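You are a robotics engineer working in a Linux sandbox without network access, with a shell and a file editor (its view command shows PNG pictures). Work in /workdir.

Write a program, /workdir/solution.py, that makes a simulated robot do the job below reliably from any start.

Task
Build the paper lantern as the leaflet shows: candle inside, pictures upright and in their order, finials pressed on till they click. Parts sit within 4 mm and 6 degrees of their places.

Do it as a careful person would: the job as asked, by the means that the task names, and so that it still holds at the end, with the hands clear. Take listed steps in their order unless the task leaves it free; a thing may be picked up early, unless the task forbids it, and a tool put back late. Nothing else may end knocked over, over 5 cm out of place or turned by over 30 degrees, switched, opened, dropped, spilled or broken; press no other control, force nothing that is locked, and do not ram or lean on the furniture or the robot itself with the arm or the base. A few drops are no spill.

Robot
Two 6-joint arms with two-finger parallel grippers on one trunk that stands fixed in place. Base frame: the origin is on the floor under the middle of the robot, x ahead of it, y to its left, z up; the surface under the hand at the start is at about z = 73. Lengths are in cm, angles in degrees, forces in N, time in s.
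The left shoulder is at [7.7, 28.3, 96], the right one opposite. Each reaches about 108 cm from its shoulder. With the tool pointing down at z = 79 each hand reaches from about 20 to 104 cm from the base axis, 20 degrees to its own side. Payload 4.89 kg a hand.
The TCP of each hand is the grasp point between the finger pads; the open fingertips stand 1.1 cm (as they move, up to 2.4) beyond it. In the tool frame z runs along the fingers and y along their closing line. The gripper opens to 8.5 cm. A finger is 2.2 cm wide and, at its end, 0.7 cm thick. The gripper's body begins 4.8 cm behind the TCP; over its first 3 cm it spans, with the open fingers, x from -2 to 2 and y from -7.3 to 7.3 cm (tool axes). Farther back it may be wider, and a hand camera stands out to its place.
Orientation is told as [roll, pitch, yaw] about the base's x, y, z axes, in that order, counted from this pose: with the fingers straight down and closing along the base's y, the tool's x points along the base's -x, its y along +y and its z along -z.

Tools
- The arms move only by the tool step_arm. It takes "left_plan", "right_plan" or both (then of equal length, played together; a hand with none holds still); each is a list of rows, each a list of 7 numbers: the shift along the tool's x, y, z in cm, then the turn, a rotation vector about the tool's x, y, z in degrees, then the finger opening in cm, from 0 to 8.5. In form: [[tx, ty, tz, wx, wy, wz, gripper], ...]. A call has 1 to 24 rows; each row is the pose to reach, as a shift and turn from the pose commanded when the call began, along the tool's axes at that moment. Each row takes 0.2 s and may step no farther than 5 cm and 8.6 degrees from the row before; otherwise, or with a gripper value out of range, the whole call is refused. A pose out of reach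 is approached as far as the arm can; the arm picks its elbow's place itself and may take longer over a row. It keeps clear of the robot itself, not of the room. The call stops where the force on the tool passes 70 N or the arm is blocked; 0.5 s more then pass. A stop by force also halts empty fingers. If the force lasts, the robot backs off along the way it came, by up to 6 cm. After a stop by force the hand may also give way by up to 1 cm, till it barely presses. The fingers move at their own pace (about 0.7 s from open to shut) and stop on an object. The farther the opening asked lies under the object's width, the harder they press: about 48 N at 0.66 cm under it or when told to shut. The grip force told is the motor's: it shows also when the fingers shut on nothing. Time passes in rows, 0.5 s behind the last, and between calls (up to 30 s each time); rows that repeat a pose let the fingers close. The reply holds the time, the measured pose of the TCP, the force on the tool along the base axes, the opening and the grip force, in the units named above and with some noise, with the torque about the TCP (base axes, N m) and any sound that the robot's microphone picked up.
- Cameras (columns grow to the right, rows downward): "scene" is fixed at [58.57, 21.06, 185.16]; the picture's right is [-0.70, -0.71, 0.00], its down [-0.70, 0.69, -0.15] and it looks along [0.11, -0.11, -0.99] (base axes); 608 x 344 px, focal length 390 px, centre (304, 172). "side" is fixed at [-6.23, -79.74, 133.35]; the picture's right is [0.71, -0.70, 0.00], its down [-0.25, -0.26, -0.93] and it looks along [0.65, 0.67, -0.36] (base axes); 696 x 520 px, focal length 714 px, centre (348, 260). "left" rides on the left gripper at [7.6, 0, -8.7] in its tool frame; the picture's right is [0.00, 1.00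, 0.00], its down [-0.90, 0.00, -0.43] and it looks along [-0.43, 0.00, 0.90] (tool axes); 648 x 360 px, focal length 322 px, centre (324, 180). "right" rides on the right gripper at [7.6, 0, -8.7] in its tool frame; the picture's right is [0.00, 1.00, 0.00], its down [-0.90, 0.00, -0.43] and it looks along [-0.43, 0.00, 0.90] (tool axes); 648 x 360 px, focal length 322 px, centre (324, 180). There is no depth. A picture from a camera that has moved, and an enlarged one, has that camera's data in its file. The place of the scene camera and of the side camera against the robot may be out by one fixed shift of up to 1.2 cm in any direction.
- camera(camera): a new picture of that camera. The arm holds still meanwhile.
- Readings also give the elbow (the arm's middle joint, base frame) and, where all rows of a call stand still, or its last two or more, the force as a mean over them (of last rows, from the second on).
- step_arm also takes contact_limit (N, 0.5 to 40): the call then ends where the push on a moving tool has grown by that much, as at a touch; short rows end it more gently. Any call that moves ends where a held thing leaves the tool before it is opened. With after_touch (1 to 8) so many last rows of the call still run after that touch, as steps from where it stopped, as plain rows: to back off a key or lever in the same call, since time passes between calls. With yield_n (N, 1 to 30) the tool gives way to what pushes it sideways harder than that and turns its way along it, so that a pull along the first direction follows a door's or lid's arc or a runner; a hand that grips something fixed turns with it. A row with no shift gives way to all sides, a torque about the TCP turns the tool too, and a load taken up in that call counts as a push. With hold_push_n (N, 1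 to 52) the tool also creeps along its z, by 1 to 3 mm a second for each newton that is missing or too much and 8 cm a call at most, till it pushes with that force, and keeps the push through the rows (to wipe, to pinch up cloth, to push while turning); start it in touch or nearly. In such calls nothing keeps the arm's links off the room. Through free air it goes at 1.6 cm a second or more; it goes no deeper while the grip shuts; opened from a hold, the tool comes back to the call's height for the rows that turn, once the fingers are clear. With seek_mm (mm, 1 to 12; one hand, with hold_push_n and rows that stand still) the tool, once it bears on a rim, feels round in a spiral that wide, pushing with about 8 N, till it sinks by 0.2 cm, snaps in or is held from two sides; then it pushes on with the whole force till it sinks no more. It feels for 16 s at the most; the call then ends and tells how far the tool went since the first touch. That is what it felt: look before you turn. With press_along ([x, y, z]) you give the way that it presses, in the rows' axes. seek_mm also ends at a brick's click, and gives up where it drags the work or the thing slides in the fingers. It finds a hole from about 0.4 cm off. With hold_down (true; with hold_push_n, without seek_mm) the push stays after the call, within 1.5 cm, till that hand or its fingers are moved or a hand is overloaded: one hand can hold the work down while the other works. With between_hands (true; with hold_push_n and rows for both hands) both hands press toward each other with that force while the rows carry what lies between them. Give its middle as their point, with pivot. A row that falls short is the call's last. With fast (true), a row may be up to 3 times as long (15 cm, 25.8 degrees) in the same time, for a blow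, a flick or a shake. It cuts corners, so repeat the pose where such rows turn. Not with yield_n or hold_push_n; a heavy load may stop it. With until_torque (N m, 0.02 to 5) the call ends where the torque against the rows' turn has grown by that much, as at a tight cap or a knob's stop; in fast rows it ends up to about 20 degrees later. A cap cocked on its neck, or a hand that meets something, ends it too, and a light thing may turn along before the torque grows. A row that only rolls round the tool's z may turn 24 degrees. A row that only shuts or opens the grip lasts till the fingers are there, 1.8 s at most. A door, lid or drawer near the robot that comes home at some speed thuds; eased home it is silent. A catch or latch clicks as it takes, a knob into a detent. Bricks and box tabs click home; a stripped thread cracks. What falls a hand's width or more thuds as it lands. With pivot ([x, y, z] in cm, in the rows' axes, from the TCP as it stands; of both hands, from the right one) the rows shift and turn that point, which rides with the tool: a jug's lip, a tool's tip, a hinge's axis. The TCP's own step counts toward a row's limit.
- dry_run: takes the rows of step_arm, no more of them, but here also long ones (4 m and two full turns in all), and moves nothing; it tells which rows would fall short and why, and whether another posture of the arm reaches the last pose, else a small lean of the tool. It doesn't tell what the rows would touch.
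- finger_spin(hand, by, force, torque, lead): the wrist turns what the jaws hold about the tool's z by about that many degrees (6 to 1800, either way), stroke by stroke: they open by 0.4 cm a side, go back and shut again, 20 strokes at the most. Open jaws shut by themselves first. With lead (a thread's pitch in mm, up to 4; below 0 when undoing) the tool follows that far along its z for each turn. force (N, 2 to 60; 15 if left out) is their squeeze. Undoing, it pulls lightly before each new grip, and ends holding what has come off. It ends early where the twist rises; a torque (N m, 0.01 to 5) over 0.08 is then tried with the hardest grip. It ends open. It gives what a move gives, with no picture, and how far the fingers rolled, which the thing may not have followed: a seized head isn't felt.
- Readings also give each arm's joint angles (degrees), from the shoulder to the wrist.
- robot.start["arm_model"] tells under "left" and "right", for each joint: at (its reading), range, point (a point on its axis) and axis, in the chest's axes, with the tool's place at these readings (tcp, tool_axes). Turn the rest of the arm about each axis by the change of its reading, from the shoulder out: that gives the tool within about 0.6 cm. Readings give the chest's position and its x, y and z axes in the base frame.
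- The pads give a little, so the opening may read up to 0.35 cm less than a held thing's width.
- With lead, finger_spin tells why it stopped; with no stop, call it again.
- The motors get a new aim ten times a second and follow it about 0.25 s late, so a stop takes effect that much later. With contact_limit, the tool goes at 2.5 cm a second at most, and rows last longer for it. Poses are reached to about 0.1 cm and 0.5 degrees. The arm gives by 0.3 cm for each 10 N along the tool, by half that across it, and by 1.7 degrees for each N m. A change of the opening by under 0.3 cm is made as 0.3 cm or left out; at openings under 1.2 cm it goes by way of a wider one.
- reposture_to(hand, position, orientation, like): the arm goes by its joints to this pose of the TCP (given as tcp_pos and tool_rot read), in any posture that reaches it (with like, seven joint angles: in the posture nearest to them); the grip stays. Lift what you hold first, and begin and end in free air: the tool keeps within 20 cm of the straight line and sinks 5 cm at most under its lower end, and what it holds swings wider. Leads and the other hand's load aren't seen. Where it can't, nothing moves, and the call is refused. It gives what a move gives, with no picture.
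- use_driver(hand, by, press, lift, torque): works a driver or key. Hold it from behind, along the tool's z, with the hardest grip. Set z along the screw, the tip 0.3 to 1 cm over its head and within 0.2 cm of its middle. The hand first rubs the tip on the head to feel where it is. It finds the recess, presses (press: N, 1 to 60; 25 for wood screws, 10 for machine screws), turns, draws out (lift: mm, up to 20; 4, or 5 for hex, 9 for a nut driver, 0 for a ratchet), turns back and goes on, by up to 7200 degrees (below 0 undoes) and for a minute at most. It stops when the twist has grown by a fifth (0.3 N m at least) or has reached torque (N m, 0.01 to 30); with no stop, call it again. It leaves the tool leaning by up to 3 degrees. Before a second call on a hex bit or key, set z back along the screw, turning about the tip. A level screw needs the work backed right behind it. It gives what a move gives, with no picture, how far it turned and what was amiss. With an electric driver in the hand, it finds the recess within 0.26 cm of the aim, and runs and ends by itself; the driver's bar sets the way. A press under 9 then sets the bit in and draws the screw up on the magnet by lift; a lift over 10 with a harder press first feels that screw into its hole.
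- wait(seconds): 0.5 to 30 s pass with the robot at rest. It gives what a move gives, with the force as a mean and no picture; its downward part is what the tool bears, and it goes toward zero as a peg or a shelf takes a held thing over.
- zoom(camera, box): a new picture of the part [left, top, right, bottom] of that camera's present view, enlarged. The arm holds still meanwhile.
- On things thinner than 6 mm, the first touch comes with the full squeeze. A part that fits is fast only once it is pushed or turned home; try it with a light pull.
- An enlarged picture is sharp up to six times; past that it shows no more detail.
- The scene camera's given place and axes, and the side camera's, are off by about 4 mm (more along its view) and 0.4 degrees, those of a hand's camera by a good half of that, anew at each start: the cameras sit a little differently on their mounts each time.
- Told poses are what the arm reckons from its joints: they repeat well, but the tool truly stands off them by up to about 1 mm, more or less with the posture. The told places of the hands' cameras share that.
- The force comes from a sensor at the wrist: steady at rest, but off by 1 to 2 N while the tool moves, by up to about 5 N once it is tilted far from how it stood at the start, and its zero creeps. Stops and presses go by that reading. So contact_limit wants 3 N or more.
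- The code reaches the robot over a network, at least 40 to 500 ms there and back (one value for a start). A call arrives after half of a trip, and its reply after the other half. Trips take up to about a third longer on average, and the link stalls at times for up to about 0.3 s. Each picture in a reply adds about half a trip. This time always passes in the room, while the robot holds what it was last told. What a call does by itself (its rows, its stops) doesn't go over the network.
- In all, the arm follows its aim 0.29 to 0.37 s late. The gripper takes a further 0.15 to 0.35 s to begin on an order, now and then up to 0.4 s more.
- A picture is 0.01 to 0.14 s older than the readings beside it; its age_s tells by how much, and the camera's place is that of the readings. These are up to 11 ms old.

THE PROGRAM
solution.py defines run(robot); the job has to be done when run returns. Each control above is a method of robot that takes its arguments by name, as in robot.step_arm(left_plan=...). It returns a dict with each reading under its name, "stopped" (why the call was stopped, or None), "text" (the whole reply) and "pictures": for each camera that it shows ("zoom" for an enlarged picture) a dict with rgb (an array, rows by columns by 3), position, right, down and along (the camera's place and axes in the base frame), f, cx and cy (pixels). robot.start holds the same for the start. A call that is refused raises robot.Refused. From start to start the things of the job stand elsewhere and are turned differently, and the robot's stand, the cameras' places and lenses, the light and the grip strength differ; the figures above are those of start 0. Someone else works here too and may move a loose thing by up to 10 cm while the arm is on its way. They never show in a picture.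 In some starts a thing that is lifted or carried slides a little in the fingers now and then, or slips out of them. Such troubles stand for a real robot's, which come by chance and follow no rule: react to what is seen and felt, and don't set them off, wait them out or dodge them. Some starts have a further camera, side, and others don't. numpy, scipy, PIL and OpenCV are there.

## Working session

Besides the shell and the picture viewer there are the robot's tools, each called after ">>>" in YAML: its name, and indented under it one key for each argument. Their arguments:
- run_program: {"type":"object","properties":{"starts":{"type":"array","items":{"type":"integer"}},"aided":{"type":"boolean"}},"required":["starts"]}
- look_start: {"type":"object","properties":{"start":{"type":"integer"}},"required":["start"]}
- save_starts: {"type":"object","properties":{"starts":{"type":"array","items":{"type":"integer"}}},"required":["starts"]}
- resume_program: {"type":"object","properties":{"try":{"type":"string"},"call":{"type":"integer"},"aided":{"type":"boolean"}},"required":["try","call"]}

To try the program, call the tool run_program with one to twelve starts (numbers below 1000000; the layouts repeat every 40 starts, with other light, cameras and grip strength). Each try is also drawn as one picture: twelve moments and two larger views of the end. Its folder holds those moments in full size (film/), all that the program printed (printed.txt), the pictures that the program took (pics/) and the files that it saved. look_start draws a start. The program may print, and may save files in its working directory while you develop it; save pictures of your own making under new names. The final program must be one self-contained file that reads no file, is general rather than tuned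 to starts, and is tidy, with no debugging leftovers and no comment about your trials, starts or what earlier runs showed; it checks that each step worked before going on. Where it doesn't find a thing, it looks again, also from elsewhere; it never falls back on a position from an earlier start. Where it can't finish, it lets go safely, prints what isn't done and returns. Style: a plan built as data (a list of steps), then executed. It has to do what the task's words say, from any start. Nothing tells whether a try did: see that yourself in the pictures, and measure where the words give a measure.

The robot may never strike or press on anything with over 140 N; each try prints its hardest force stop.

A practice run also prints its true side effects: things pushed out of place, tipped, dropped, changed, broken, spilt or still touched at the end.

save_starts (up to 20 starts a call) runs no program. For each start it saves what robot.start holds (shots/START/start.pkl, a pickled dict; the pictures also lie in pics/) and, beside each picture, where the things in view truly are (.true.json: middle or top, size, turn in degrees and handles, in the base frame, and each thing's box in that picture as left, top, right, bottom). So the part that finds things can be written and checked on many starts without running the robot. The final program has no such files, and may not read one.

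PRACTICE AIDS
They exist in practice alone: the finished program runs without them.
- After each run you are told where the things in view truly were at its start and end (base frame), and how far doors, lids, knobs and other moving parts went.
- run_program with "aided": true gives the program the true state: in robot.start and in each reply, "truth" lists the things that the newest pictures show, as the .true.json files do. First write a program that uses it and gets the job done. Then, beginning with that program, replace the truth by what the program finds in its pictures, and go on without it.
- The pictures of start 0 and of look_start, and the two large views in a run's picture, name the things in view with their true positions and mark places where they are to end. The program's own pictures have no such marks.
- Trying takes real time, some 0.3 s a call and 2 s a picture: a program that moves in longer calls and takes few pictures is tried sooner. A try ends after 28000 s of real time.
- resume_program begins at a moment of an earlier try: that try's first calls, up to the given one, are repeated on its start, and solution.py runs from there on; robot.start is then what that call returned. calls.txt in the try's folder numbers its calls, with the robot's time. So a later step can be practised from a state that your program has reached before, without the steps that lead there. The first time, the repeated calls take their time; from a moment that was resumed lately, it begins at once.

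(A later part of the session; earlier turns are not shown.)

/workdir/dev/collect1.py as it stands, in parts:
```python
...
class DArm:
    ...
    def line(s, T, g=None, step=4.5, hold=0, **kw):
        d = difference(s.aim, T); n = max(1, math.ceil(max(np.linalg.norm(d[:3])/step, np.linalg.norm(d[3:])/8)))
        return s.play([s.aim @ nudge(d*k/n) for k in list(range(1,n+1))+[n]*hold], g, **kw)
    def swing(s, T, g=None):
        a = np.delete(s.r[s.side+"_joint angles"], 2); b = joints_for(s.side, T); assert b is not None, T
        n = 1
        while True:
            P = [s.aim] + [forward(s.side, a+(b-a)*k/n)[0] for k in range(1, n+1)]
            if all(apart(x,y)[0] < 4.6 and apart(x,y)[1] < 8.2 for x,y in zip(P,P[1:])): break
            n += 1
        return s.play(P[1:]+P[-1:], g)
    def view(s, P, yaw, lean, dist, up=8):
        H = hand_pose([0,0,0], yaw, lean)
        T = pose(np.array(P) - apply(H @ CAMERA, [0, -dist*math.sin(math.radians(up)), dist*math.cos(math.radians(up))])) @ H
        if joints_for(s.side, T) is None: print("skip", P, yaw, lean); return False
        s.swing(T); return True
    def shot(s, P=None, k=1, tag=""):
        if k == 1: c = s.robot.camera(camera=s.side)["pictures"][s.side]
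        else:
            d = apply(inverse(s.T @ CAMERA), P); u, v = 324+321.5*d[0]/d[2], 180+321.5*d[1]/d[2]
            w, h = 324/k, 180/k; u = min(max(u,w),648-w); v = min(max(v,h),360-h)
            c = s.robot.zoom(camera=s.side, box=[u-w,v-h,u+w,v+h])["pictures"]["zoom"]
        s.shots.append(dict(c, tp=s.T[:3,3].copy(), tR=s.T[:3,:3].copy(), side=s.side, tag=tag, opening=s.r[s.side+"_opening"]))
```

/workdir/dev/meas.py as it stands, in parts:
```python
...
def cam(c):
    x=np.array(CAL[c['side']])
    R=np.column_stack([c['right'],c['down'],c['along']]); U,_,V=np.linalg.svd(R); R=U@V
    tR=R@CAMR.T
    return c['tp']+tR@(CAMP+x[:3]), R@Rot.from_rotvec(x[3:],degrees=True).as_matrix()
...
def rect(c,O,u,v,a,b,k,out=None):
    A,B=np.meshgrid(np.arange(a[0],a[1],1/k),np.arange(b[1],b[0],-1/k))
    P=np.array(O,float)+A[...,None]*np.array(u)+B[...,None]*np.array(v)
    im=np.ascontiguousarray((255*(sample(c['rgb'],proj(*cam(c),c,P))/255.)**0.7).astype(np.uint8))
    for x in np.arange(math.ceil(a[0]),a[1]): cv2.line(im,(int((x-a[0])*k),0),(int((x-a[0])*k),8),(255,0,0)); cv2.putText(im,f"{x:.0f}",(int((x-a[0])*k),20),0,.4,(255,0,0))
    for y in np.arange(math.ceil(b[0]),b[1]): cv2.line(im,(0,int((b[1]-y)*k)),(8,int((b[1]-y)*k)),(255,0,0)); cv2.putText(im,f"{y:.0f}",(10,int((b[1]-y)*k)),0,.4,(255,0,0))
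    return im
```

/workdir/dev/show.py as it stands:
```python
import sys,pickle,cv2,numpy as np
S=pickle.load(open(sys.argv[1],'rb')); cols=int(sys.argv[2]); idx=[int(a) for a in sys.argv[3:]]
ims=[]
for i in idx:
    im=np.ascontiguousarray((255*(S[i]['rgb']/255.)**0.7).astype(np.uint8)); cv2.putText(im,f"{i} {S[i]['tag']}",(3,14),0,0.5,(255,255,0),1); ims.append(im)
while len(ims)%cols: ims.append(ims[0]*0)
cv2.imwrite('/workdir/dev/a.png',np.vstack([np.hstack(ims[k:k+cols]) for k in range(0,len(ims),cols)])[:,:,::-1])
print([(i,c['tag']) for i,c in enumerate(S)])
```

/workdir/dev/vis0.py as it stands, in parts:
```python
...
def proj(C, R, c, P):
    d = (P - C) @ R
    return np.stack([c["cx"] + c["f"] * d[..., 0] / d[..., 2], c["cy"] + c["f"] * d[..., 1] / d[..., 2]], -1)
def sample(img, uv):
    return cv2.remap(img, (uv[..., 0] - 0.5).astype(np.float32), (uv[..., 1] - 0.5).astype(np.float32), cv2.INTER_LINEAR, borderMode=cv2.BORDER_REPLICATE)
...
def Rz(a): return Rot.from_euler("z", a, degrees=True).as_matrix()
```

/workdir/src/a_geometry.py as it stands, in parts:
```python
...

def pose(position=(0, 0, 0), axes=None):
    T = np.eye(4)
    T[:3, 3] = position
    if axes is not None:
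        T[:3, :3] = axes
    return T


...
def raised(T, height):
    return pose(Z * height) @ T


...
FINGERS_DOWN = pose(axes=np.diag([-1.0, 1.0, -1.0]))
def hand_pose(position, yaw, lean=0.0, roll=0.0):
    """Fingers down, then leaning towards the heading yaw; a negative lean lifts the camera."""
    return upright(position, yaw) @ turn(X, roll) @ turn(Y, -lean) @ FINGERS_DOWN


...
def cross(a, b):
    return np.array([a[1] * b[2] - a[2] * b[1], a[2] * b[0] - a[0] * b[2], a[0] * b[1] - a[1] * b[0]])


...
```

View /workdir/dev/a.png

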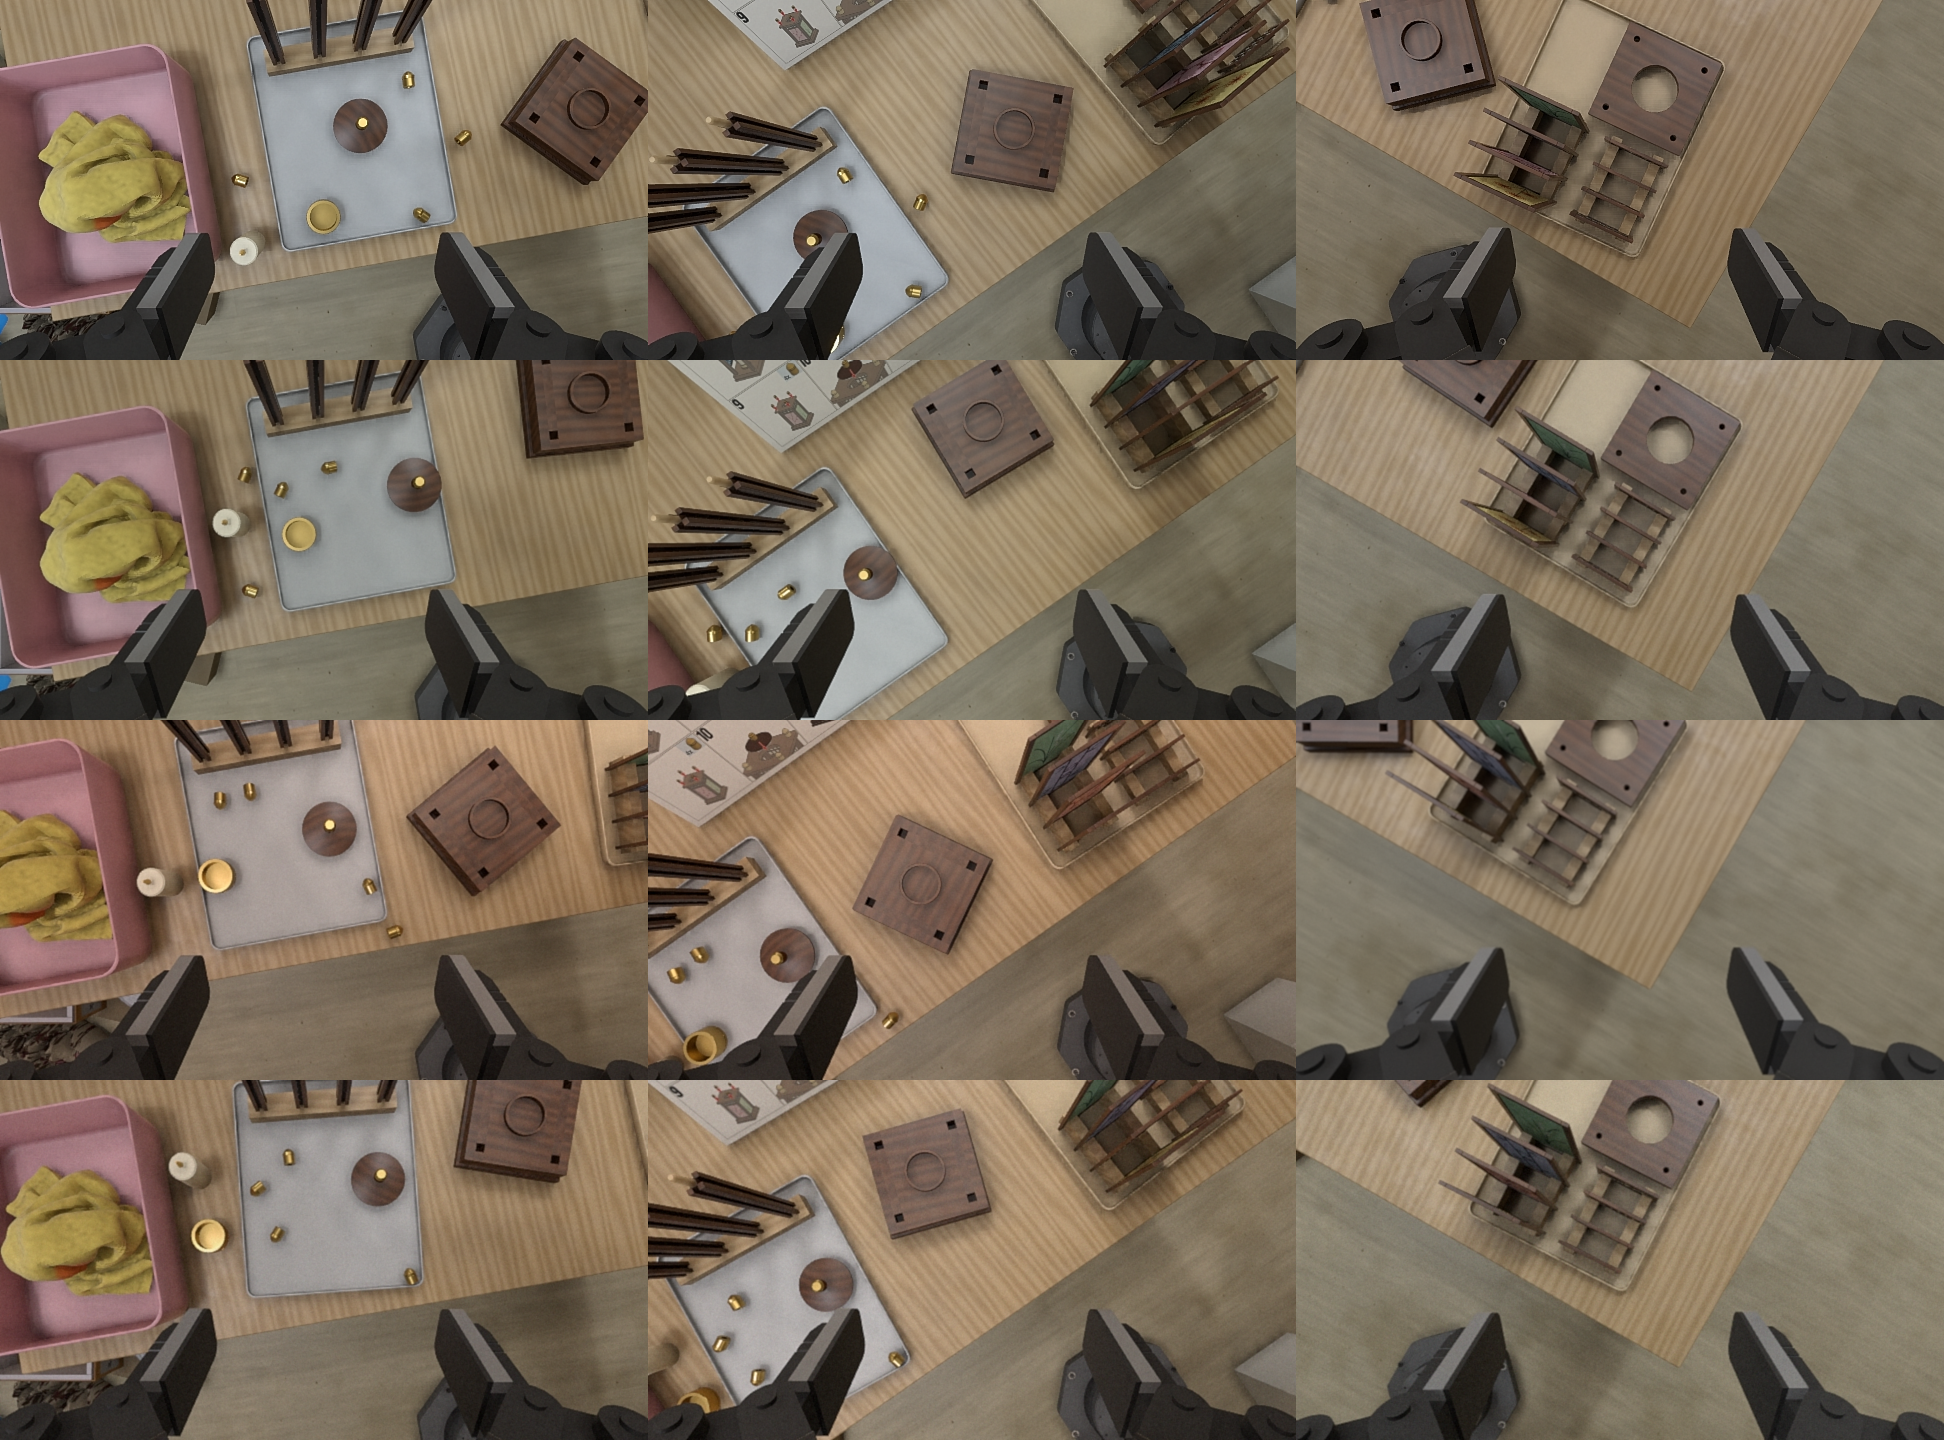

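```bash
cd /workdir; python3 - <<'EOF'
import sys; sys.path.insert(0,'/workdir/dev')
from vis0 import *
import json
ims=[]
for i in range(40):
    s=pickle.load(open(f'shots/{i}/start.pkl','rb'))
    t=json.load(open(f'shots/{i}/pics/000_scene.true.json'))['things']
    c0=np.mean([x['centre'] for x in t if x['name']=='lantern post'],0)
    c=s['pictures']['scene']; k=4.5
    B,A=np.meshgrid(np.arange(38,-32,-1/k),np.arange(4,-36,-1/k))
    P=np.stack([A+c0[0],B+c0[1],A*0+74],-1)
    im=sample(c['rgb'],proj(np.array(c['position']),np.column_stack([c['right'],c['down'],c['along']]),c,P))
    cv2.putText(im,str(i),(2,14),0,.5,(0,255,255),1); ims.append(im)
ims+=[ims[0]*0]*2
cv2.imwrite('dev/a.png',np.vstack([np.hstack(ims[k:k+6]) for k in range(0,42,6)])[:,:,::-1])
EOF
```

```text
(no output)
```

View /workdir/dev/a.png

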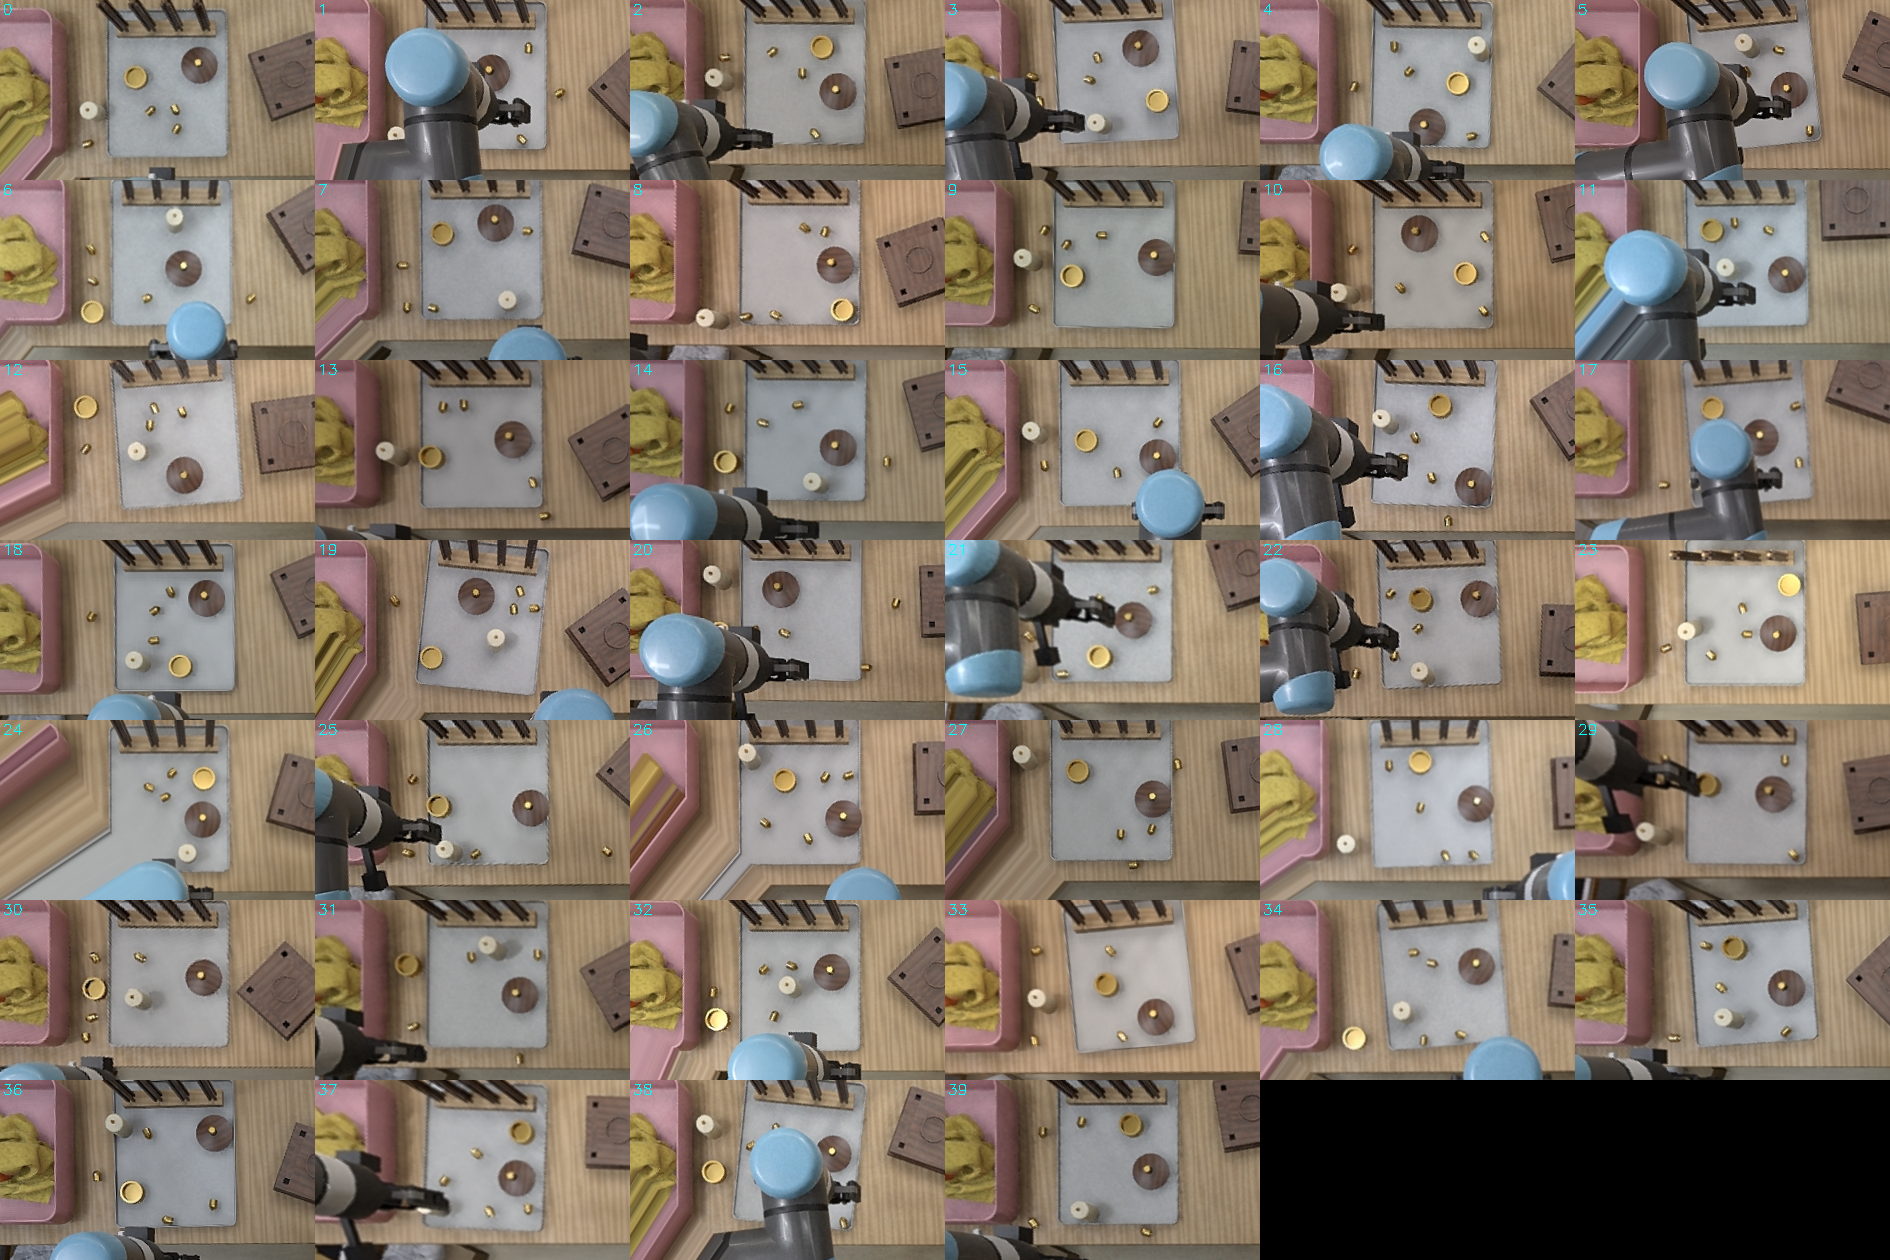

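```bash
cd /workdir; python3 - <<'EOF'
import sys; sys.path.insert(0,'/workdir/dev')
from meas import *
S=pickle.load(open('runs/007_start23/shots.pkl','rb'))
c=S[3]; C,R=cam(c)
for (u,v,z) in [(320,169,74.3),(304,215,74.3),(228,216,74.3),(167,163,73.9),(354,243,74.6),(168,243,74),(346,345,74),(472,122,74),(297,28,74)]:
    d=R@np.array([(u-c['cx'])/c['f'],(v-c['cy'])/c['f'],1]); print(np.round(C+d*(z-C[2])/d[2],2))
EOF
cat src/a_geometry.py dev/collect1.py > solution.py; cat >> solution.py <<'EOF'
def run(robot):
    L, R = DArm(robot, "left"), DArm(robot, "right")
    R.line(pose([45,-40,112]) @ FINGERS_DOWN); L.line(pose([55,30,108]) @ FINGERS_DOWN)
    def both(P,k,tag,views):
        for yaw,lean,dist in views:
            if L.view(P,yaw,lean,dist,12): L.shot(P,k,tag)
    F=[71.9,37.8,74.3]
    both([72,31,74.5],1.2,"tray",[(0,10,24)])
    L.shot([76.2,23.7,75],3,"lid"); L.shot([86,20.4,74.5],5,"holder"); L.shot([76.2,41.7,77.4],2.5,"candle")
    both([76.2,23.7,75],3,"lid side",[(0,35,30)])
    L.shot([86,20.4,74.5],6,"holder"); L.shot([76.2,41.7,77.4],3.5,"candle"); L.shot([66,27,74],4,"rim")
    L.shot([76.7,-2.7,75],2,"plinth"); L.shot([70,52,78],2,"bin")
    L.swing(hand_pose([60,30,100],0))
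    L.swing(hand_pose([65,30,105],160,-25))
    both([72,31,74.5],2,"fin",[(160,-35,24)])
    L.swing(hand_pose([65,30,105],160,-25)); L.swing(hand_pose([65,15,100],0))
    # slide the plinth
    H=hand_pose([76.68,-2.74,78.1],-40,10)
    L.swing(raised(H,6),8.0); L.line(H,step=1,contact_limit=6); print(L.r["text"][:150], L.r["stopped"])
    L.line(L.aim,0,hold=1); print("ring",L.r["left_opening"],L.r["left_wrist_force"])
    L.line(hand_pose([72,2,78.15],-5,10),step=0.5); print(L.r["text"][:150])
    L.line(L.aim,8.0,hold=1); L.line(raised(L.aim,8))
    both([72,2,76],1.5,"plinth",[(0,0,30)]); L.shot([72,2,76],4,"ring")
    L.swing(hand_pose([70,10,112],0,10)); L.shot(tag="leaflet")
    L.swing(hand_pose([70,30,112],-30,10)); L.shot(tag="leaflet")
    pickle.dump(L.shots + R.shots, open("shots.pkl", "wb"))
EOF
```

```text
[80.87 31.12 74.3 ]
[74.93 29.92 74.3 ]
[70.05 37.96 74.3 ]
[71.74 48.22 73.9 ]
[75.12 22.9  74.6 ]
[63.41 42.68 74.  ]
[64.02 17.53 74.  ]
[95.98 17.46 74.  ]
[95.33 43.14 74.  ]
```

>>> run_program:
  starts: [23]

```text
start 23: the program ran to its end; ended at 45 s after 33 calls; force stops 0; side effects: none; picture: runs/009_start23/film.png
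truly, at the start (base frame, cm): lantern plinth middle [76.7, -2.7, 74.8], turned 5.0 degrees; lantern post middle [92.0, 39.5, 84.0], turned -90.0 degrees; lantern post middle [92.0, 33.5, 84.0], turned -90.0 degrees; lantern post middle [92.0, 27.5, 84.0], turned -90.0 degrees; lantern post middle [92.0, 21.5, 84.0], turned -90.0 degrees; plum panel middle [71.1, -25.9, 80.1], turned -86.0 degrees; lattice strip middle [79.8, -38.1, 75.1], turned -86.0 degrees; orchid panel middle [79.1, -25.4, 80.1], turned -86.0 degrees; lattice strip middle [75.8, -38.4, 75.1], turned -86.0 degrees; chrysanthemum panel middle [67.1, -26.1, 80.1], turned -86.0 degrees; lattice strip middle [71.8, -38.6, 75.1], turned -86.0 degrees; bamboo panel middle [75.1, -25.6, 80.1], turned -86.0 degrees; lattice strip middle [67.8, -38.9, 75.1], turned -86.0 degrees; candle holder middle [86.0, 20.4, 74.5], turned -66.0 degrees; battery candle middle [76.2, 41.7, 77.4], turned -67.0 degrees; top frame middle [89.4, -36.1, 74.9], turned -86.0 degrees
truly, at the end (base frame, cm): lantern plinth middle [72.0, 1.9, 74.8], turned 40.0 degrees; lantern post middle [92.0, 39.5, 84.0], turned -90.0 degrees; lantern post middle [92.0, 33.5, 84.0], turned -90.0 degrees; lantern post middle [92.0, 27.5, 84.0], turned -90.0 degrees; lantern post middle [92.0, 21.5, 84.0], turned -90.0 degrees; plum panel middle [71.1, -25.9, 80.1], turned -86.0 degrees; lattice strip middle [79.8, -38.1, 75.1], turned -86.0 degrees; orchid panel middle [79.1, -25.4, 80.1], turned -86.0 degrees; lattice strip middle [75.8, -38.4, 75.1], turned -86.0 degrees; chrysanthemum panel middle [67.1, -26.1, 80.1], turned -86.0 degrees; lattice strip middle [71.8, -38.6, 75.1], turned -86.0 degrees; bamboo panel middle [75.1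, -25.6, 80.1], turned -86.0 degrees; lattice strip middle [67.8, -38.9, 75.1], turned -86.0 degrees; candle holder middle [86.0, 20.4, 74.5], turned -66.0 degrees; battery candle middle [76.2, 41.7, 77.4], turned -67.0 degrees; top frame middle [89.4, -36.1, 74.9], turned -86.0 degrees
clock: 29.2
left_tcp_pos: [76.67, -2.74, 78.14]
left_tool_rot: [0.0, -10.1, -40.0]
left_wrist_force: [1.0, -0.6, 0.1]
left_torque: [0.08, 0.13, 0.01]
 None
ring 5.81 [0.3, -0.4, -0.4]
clock: 35.7
left_tcp_pos: [72.01, 1.95, 78.11]
left_tool_rot: [-0.1, -10.3, -5.2]
left_wrist_force: [1.2, -0.8, 0.2]
left_torque: [-0.04, 0.06, -0.04]
```

```bash
cd /workdir; python3 dev/show.py runs/009_start23/shots.pkl 3 1 2 3 4 5 6 7 8 9 10 12 14; python3 - <<'EOF'
import cv2
im=cv2.imread('/workdir/dev/a.png'); cv2.imwrite('/workdir/dev/a.png',cv2.resize(im,None,fx=.8,fy=.8,interpolation=cv2.INTER_AREA))
EOF
```

```text
[(0, 'tray'), (1, 'lid'), (2, 'holder'), (3, 'candle'), (4, 'lid side'), (5, 'holder'), (6, 'candle'), (7, 'rim'), (8, 'plinth'), (9, 'bin'), (10, 'fin'), (11, 'plinth'), (12, 'ring'), (13, 'leaflet'), (14, 'leaflet')]
```

View /workdir/dev/a.png

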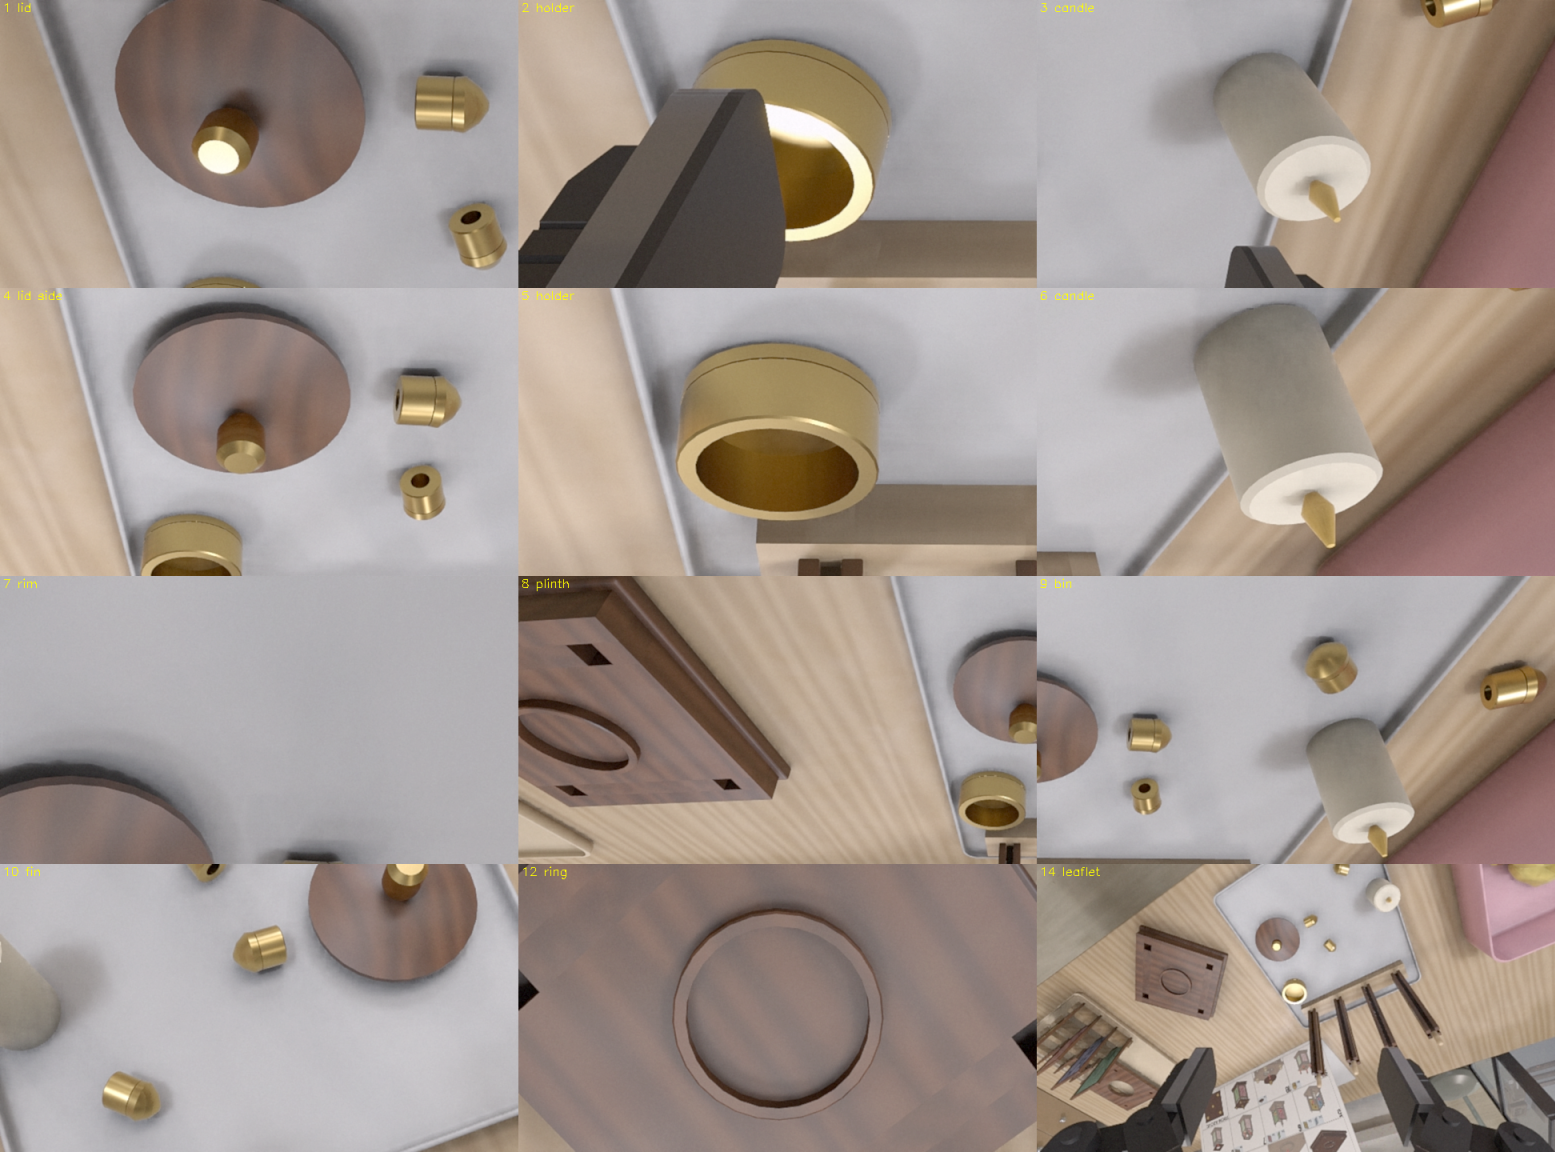

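```bash
cd /workdir; python3 - <<'EOF'
import sys; sys.path.insert(0,'/workdir/dev')
from meas import *
S=pickle.load(open('runs/009_start23/shots.pkl','rb'))
X,Y,Z=np.eye(3)
def ray(i,u,v,col,row):
    c=S[i]; C,R=cam(c); u=(u/.8-648*col); v=(v/.8-360*row)
    d=R@np.array([(u-c['cx'])/c['f'],(v-c['cy'])/c['f'],1]); return C,d/np.linalg.norm(d)
def tri(name,*rs):
    A=sum(np.eye(3)-np.outer(d,d) for C,d in rs); b=sum((np.eye(3)-np.outer(d,d))@C for C,d in rs)
    p=np.linalg.solve(A,b); print(name,np.round(p,2),np.round([np.linalg.norm(np.cross(p-C,d)) for C,d in rs],2)); return p
tri('knob top',ray(1,218,157,0,0),ray(4,241,462,0,1))
tri('lid centre',ray(1,240,98,0,0),ray(4,241.5,395,0,1))
tri('fin tip',ray(1,488,105,0,0),ray(4,461,403,0,1),ray(10,234,954,0,3))
tri('fin bore',ray(1,470,217,0,0),ray(4,420,481,0,1))
tri('flame',ray(3,1337,219,2,0),ray(6,1331,546,2,1))
tri('candle top',ray(3,1314,181,2,0),ray(6,1311,492,2,1))
line(S[12],[72,1.95,76.7],Y,-4,4,'ring Y',X*.1); line(S[12],[72,1.95,76.7],X,-4,4,'ring X',Y*.1)
line(S[5],[86,20.4,75.6],Y,-4,4,'holder Y',X*.1); line(S[5],[83.5,20.4,0],Z,72.5,77,'holder Z',Y*.1); line(S[5],[88,20.4,0],Z,72.5,77,'holder in Z',Y*.1)
line(S[1],[75.3,23,74.5],Y,-5,5,'lid Y'); line(S[4],[75.3,23,74.5],Y,-5,5,'lid Y');line(S[1],[75.3,23,74.5],X,-5,5,'lid X'); line(S[4],[75.3,23,74.5],X,-5,5,'lid X')
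line(S[4],[75.3,23,75.8],Y,-2,2,'knob Y'); line(S[4],[71.3,23,0],Z,72,76,'lid side')
u=Rz(4.86)@X; v=Rz(4.86)@Y
line(S[8],np.array([76.68,-2.74,0])+7.5*v,Z,72,77,'plinth side 7.5',u*.5);line(S[8],np.array([76.68,-2.74,0])+8*v,Z,72,77,'plinth side 8',u*.5)
a=rect(S[1],[74.93,29.92,74.3],X,Y,(-2,2),(-2,2),90)
b=rect(S[10],[74.93,29.92,74.3],X,Y,(-2,2),(-2,2),90)
c=rect(S[13],[100,0,73],-Y,X,(-60,40),(-10,35),8)
cv2.imwrite('dev/a.png',np.hstack([i[:360] for i in (a,b,c)])[:,:,::-1])
for i in (0,10,4,9):
  for z in (74.0,74.4):
    line(S[i],[72,0,z],Y,40,47,f'rim {i} {z}',X*.5) if i in (0,10,9) else line(S[i],[76,0,z],Y,15,19,f'rim {i} {z}',X*.5)
EOF
```

```text
knob top [75.26 22.95 77.09] [0.05 0.05]
lid centre [74.85 22.93 74.17] [0.03 0.03]
fin tip [75.12 31.23 74.24] [0.06 0.09 0.13]
fin bore [79.79 30.62 74.27] [0.02 0.02]
flame [76.17 41.8  81.33] [0.01 0.01]
candle top [76.16 41.8  79.4 ] [0.01 0.01]
ring Y -3.030(-1.0) -2.970(+1.4) -2.640(-2.1) -2.575(+1.0) 2.525(-1.6) 2.590(+2.5) 2.925(-1.2) 2.980(+1.1)
ring X -3.225(-0.5) -3.075(-1.2) -2.995(+1.4) -2.930(+1.8) -2.595(-0.3) 2.260(-0.5) 2.415(-2.1) 2.630(+3.7) 2.960(-0.7) 3.020(+0.8)
holder Y -2.930(+0.5) -2.715(-0.7) -2.440(+1.0) -2.000(-5.4) -1.915(+0.4) -1.380(+0.3) -0.995(+0.2) -0.940(-0.2) -0.875(+0.3) -0.660(+0.2) -0.435(-0.2) -0.175(-0.2) -0.060(+0.2) 0.360(-0.2) 0.410(+0.2) 0.550(+0.3) 0.715(-0.2) 0.995(+0.2) 1.095(-0.3) 1.245(-0.3) 1.505(-0.2) 1.855(+0.2) 2.005(+4.5) 2.440(-0.9) 2.495(+1.7)
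holder Z 73.430(-0.7) 73.505(+0.8) 73.895(-1.8) 73.950(+2.0) 75.545(-0.4) 75.635(+1.3) 75.925(-2.9) 76.430(-0.1) 76.660(-0.3)
holder in Z 72.650(+0.5) 72.755(+0.4) 73.085(-2.2) 73.730(-0.2) 73.915(-0.4) 74.150(+0.1) 74.205(-0.2) 74.320(+0.2) 74.390(-0.2) 74.565(-0.2) 74.725(+0.2) 74.895(-0.2) 75.005(-0.2) 75.065(+0.2) 75.470(-0.2) 75.590(+3.7) 75.850(-1.9) 76.355(+0.1) 76.525(+2.4)
lid Y -4.880(+0.2) -4.085(-1.9) -3.495(+0.1) -3.275(+0.2) -2.465(+0.1) -1.115(-1.4) -0.810(-0.3) -0.725(-0.4) -0.650(+0.2) -0.480(-0.3) -0.425(+0.2) -0.360(-0.3) -0.295(+0.3) -0.185(-0.5) -0.130(+0.3) 0.255(+0.4) 0.435(+0.3) 0.615(+0.4) 0.745(+0.4) 1.380(-0.1) 1.470(+0.1) 3.035(-0.1) 4.125(+0.8) 4.395(+0.2)
lid Y -4.095(-1.1) -0.515(-0.5) -0.360(-0.6) -0.060(+0.4) 0.365(+0.2) 0.530(+0.2) 1.245(+0.2) 1.385(+0.2) 3.735(+0.1) 4.035(+1.2)
lid X -2.570(+0.1) -2.345(+0.1) -0.905(-0.4) -0.775(-0.4) -0.630(-0.2) -0.520(-0.3) -0.265(-0.4) -0.110(+0.5) 0.005(-0.3) 0.275(+0.2) 0.465(+0.3) 0.560(-0.2) 0.730(+0.4) 0.780(-0.3) 0.845(+0.3) 0.910(-0.2) 0.970(+0.4) 1.210(+1.0) 1.335(+0.4) 1.545(-0.2) 1.790(+0.8) 2.925(-0.1) 3.955(+1.5)
lid X -4.965(-1.0) -4.805(-0.4) -4.605(+1.1) -4.355(+1.6) -0.545(-0.3) -0.085(-0.4) 0.045(-0.6) 0.270(-0.4) 0.575(+0.2) 0.755(+0.3) 0.985(+0.3) 1.305(-0.3) 1.405(+0.3) 1.730(+1.5) 3.835(+0.7)
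knob Y -0.925(-1.5) -0.545(-0.3) -0.440(+0.3) -0.330(+0.2) -0.100(+0.2) 0.035(-0.2) 0.145(-0.2) 0.220(+0.2) 0.385(-0.2) 0.540(+0.3) 0.850(+0.8) 1.960(-0.2)
lid side 73.320(-0.9) 73.540(-0.2) 73.785(+0.9) 74.090(+1.4)
plinth side 7.5 72.770(-1.0) 72.905(+0.2) 73.660(+0.4) 73.940(-0.5) 74.230(-0.4) 76.105(+1.1)
plinth side 8 73.305(-1.0) 73.445(+0.2) 74.215(+0.4) 74.455(-0.5) 74.750(-0.4) 76.565(+1.1)
rim 0 74.0 43.340(-0.3) 43.850(+0.6) 44.090(-0.4) 46.855(-0.4)
rim 0 74.4 43.120(-0.3) 43.625(+0.6) 43.855(-0.4) 46.580(-0.4) 46.835(-0.3)
rim 10 74.0 43.320(-0.3)
rim 10 74.4 43.155(-0.3)
rim 4 74.0 16.940(+0.6) 17.175(-0.5) 17.435(+0.2) 18.805(-0.7)
rim 4 74.4 17.065(+0.6) 17.300(-0.5) 17.565(+0.2) 18.925(-0.5)
rim 9 74.0 43.105(-0.3) 43.820(+0.5) 44.075(-0.4) 46.595(-0.4) 46.825(-0.6) 46.960(-0.5)
rim 9 74.4 42.695(-0.3) 43.435(+0.5) 43.690(-0.4) 46.405(-0.5) 46.535(-0.4) 46.690(-0.3) 46.885(+0.4)
```

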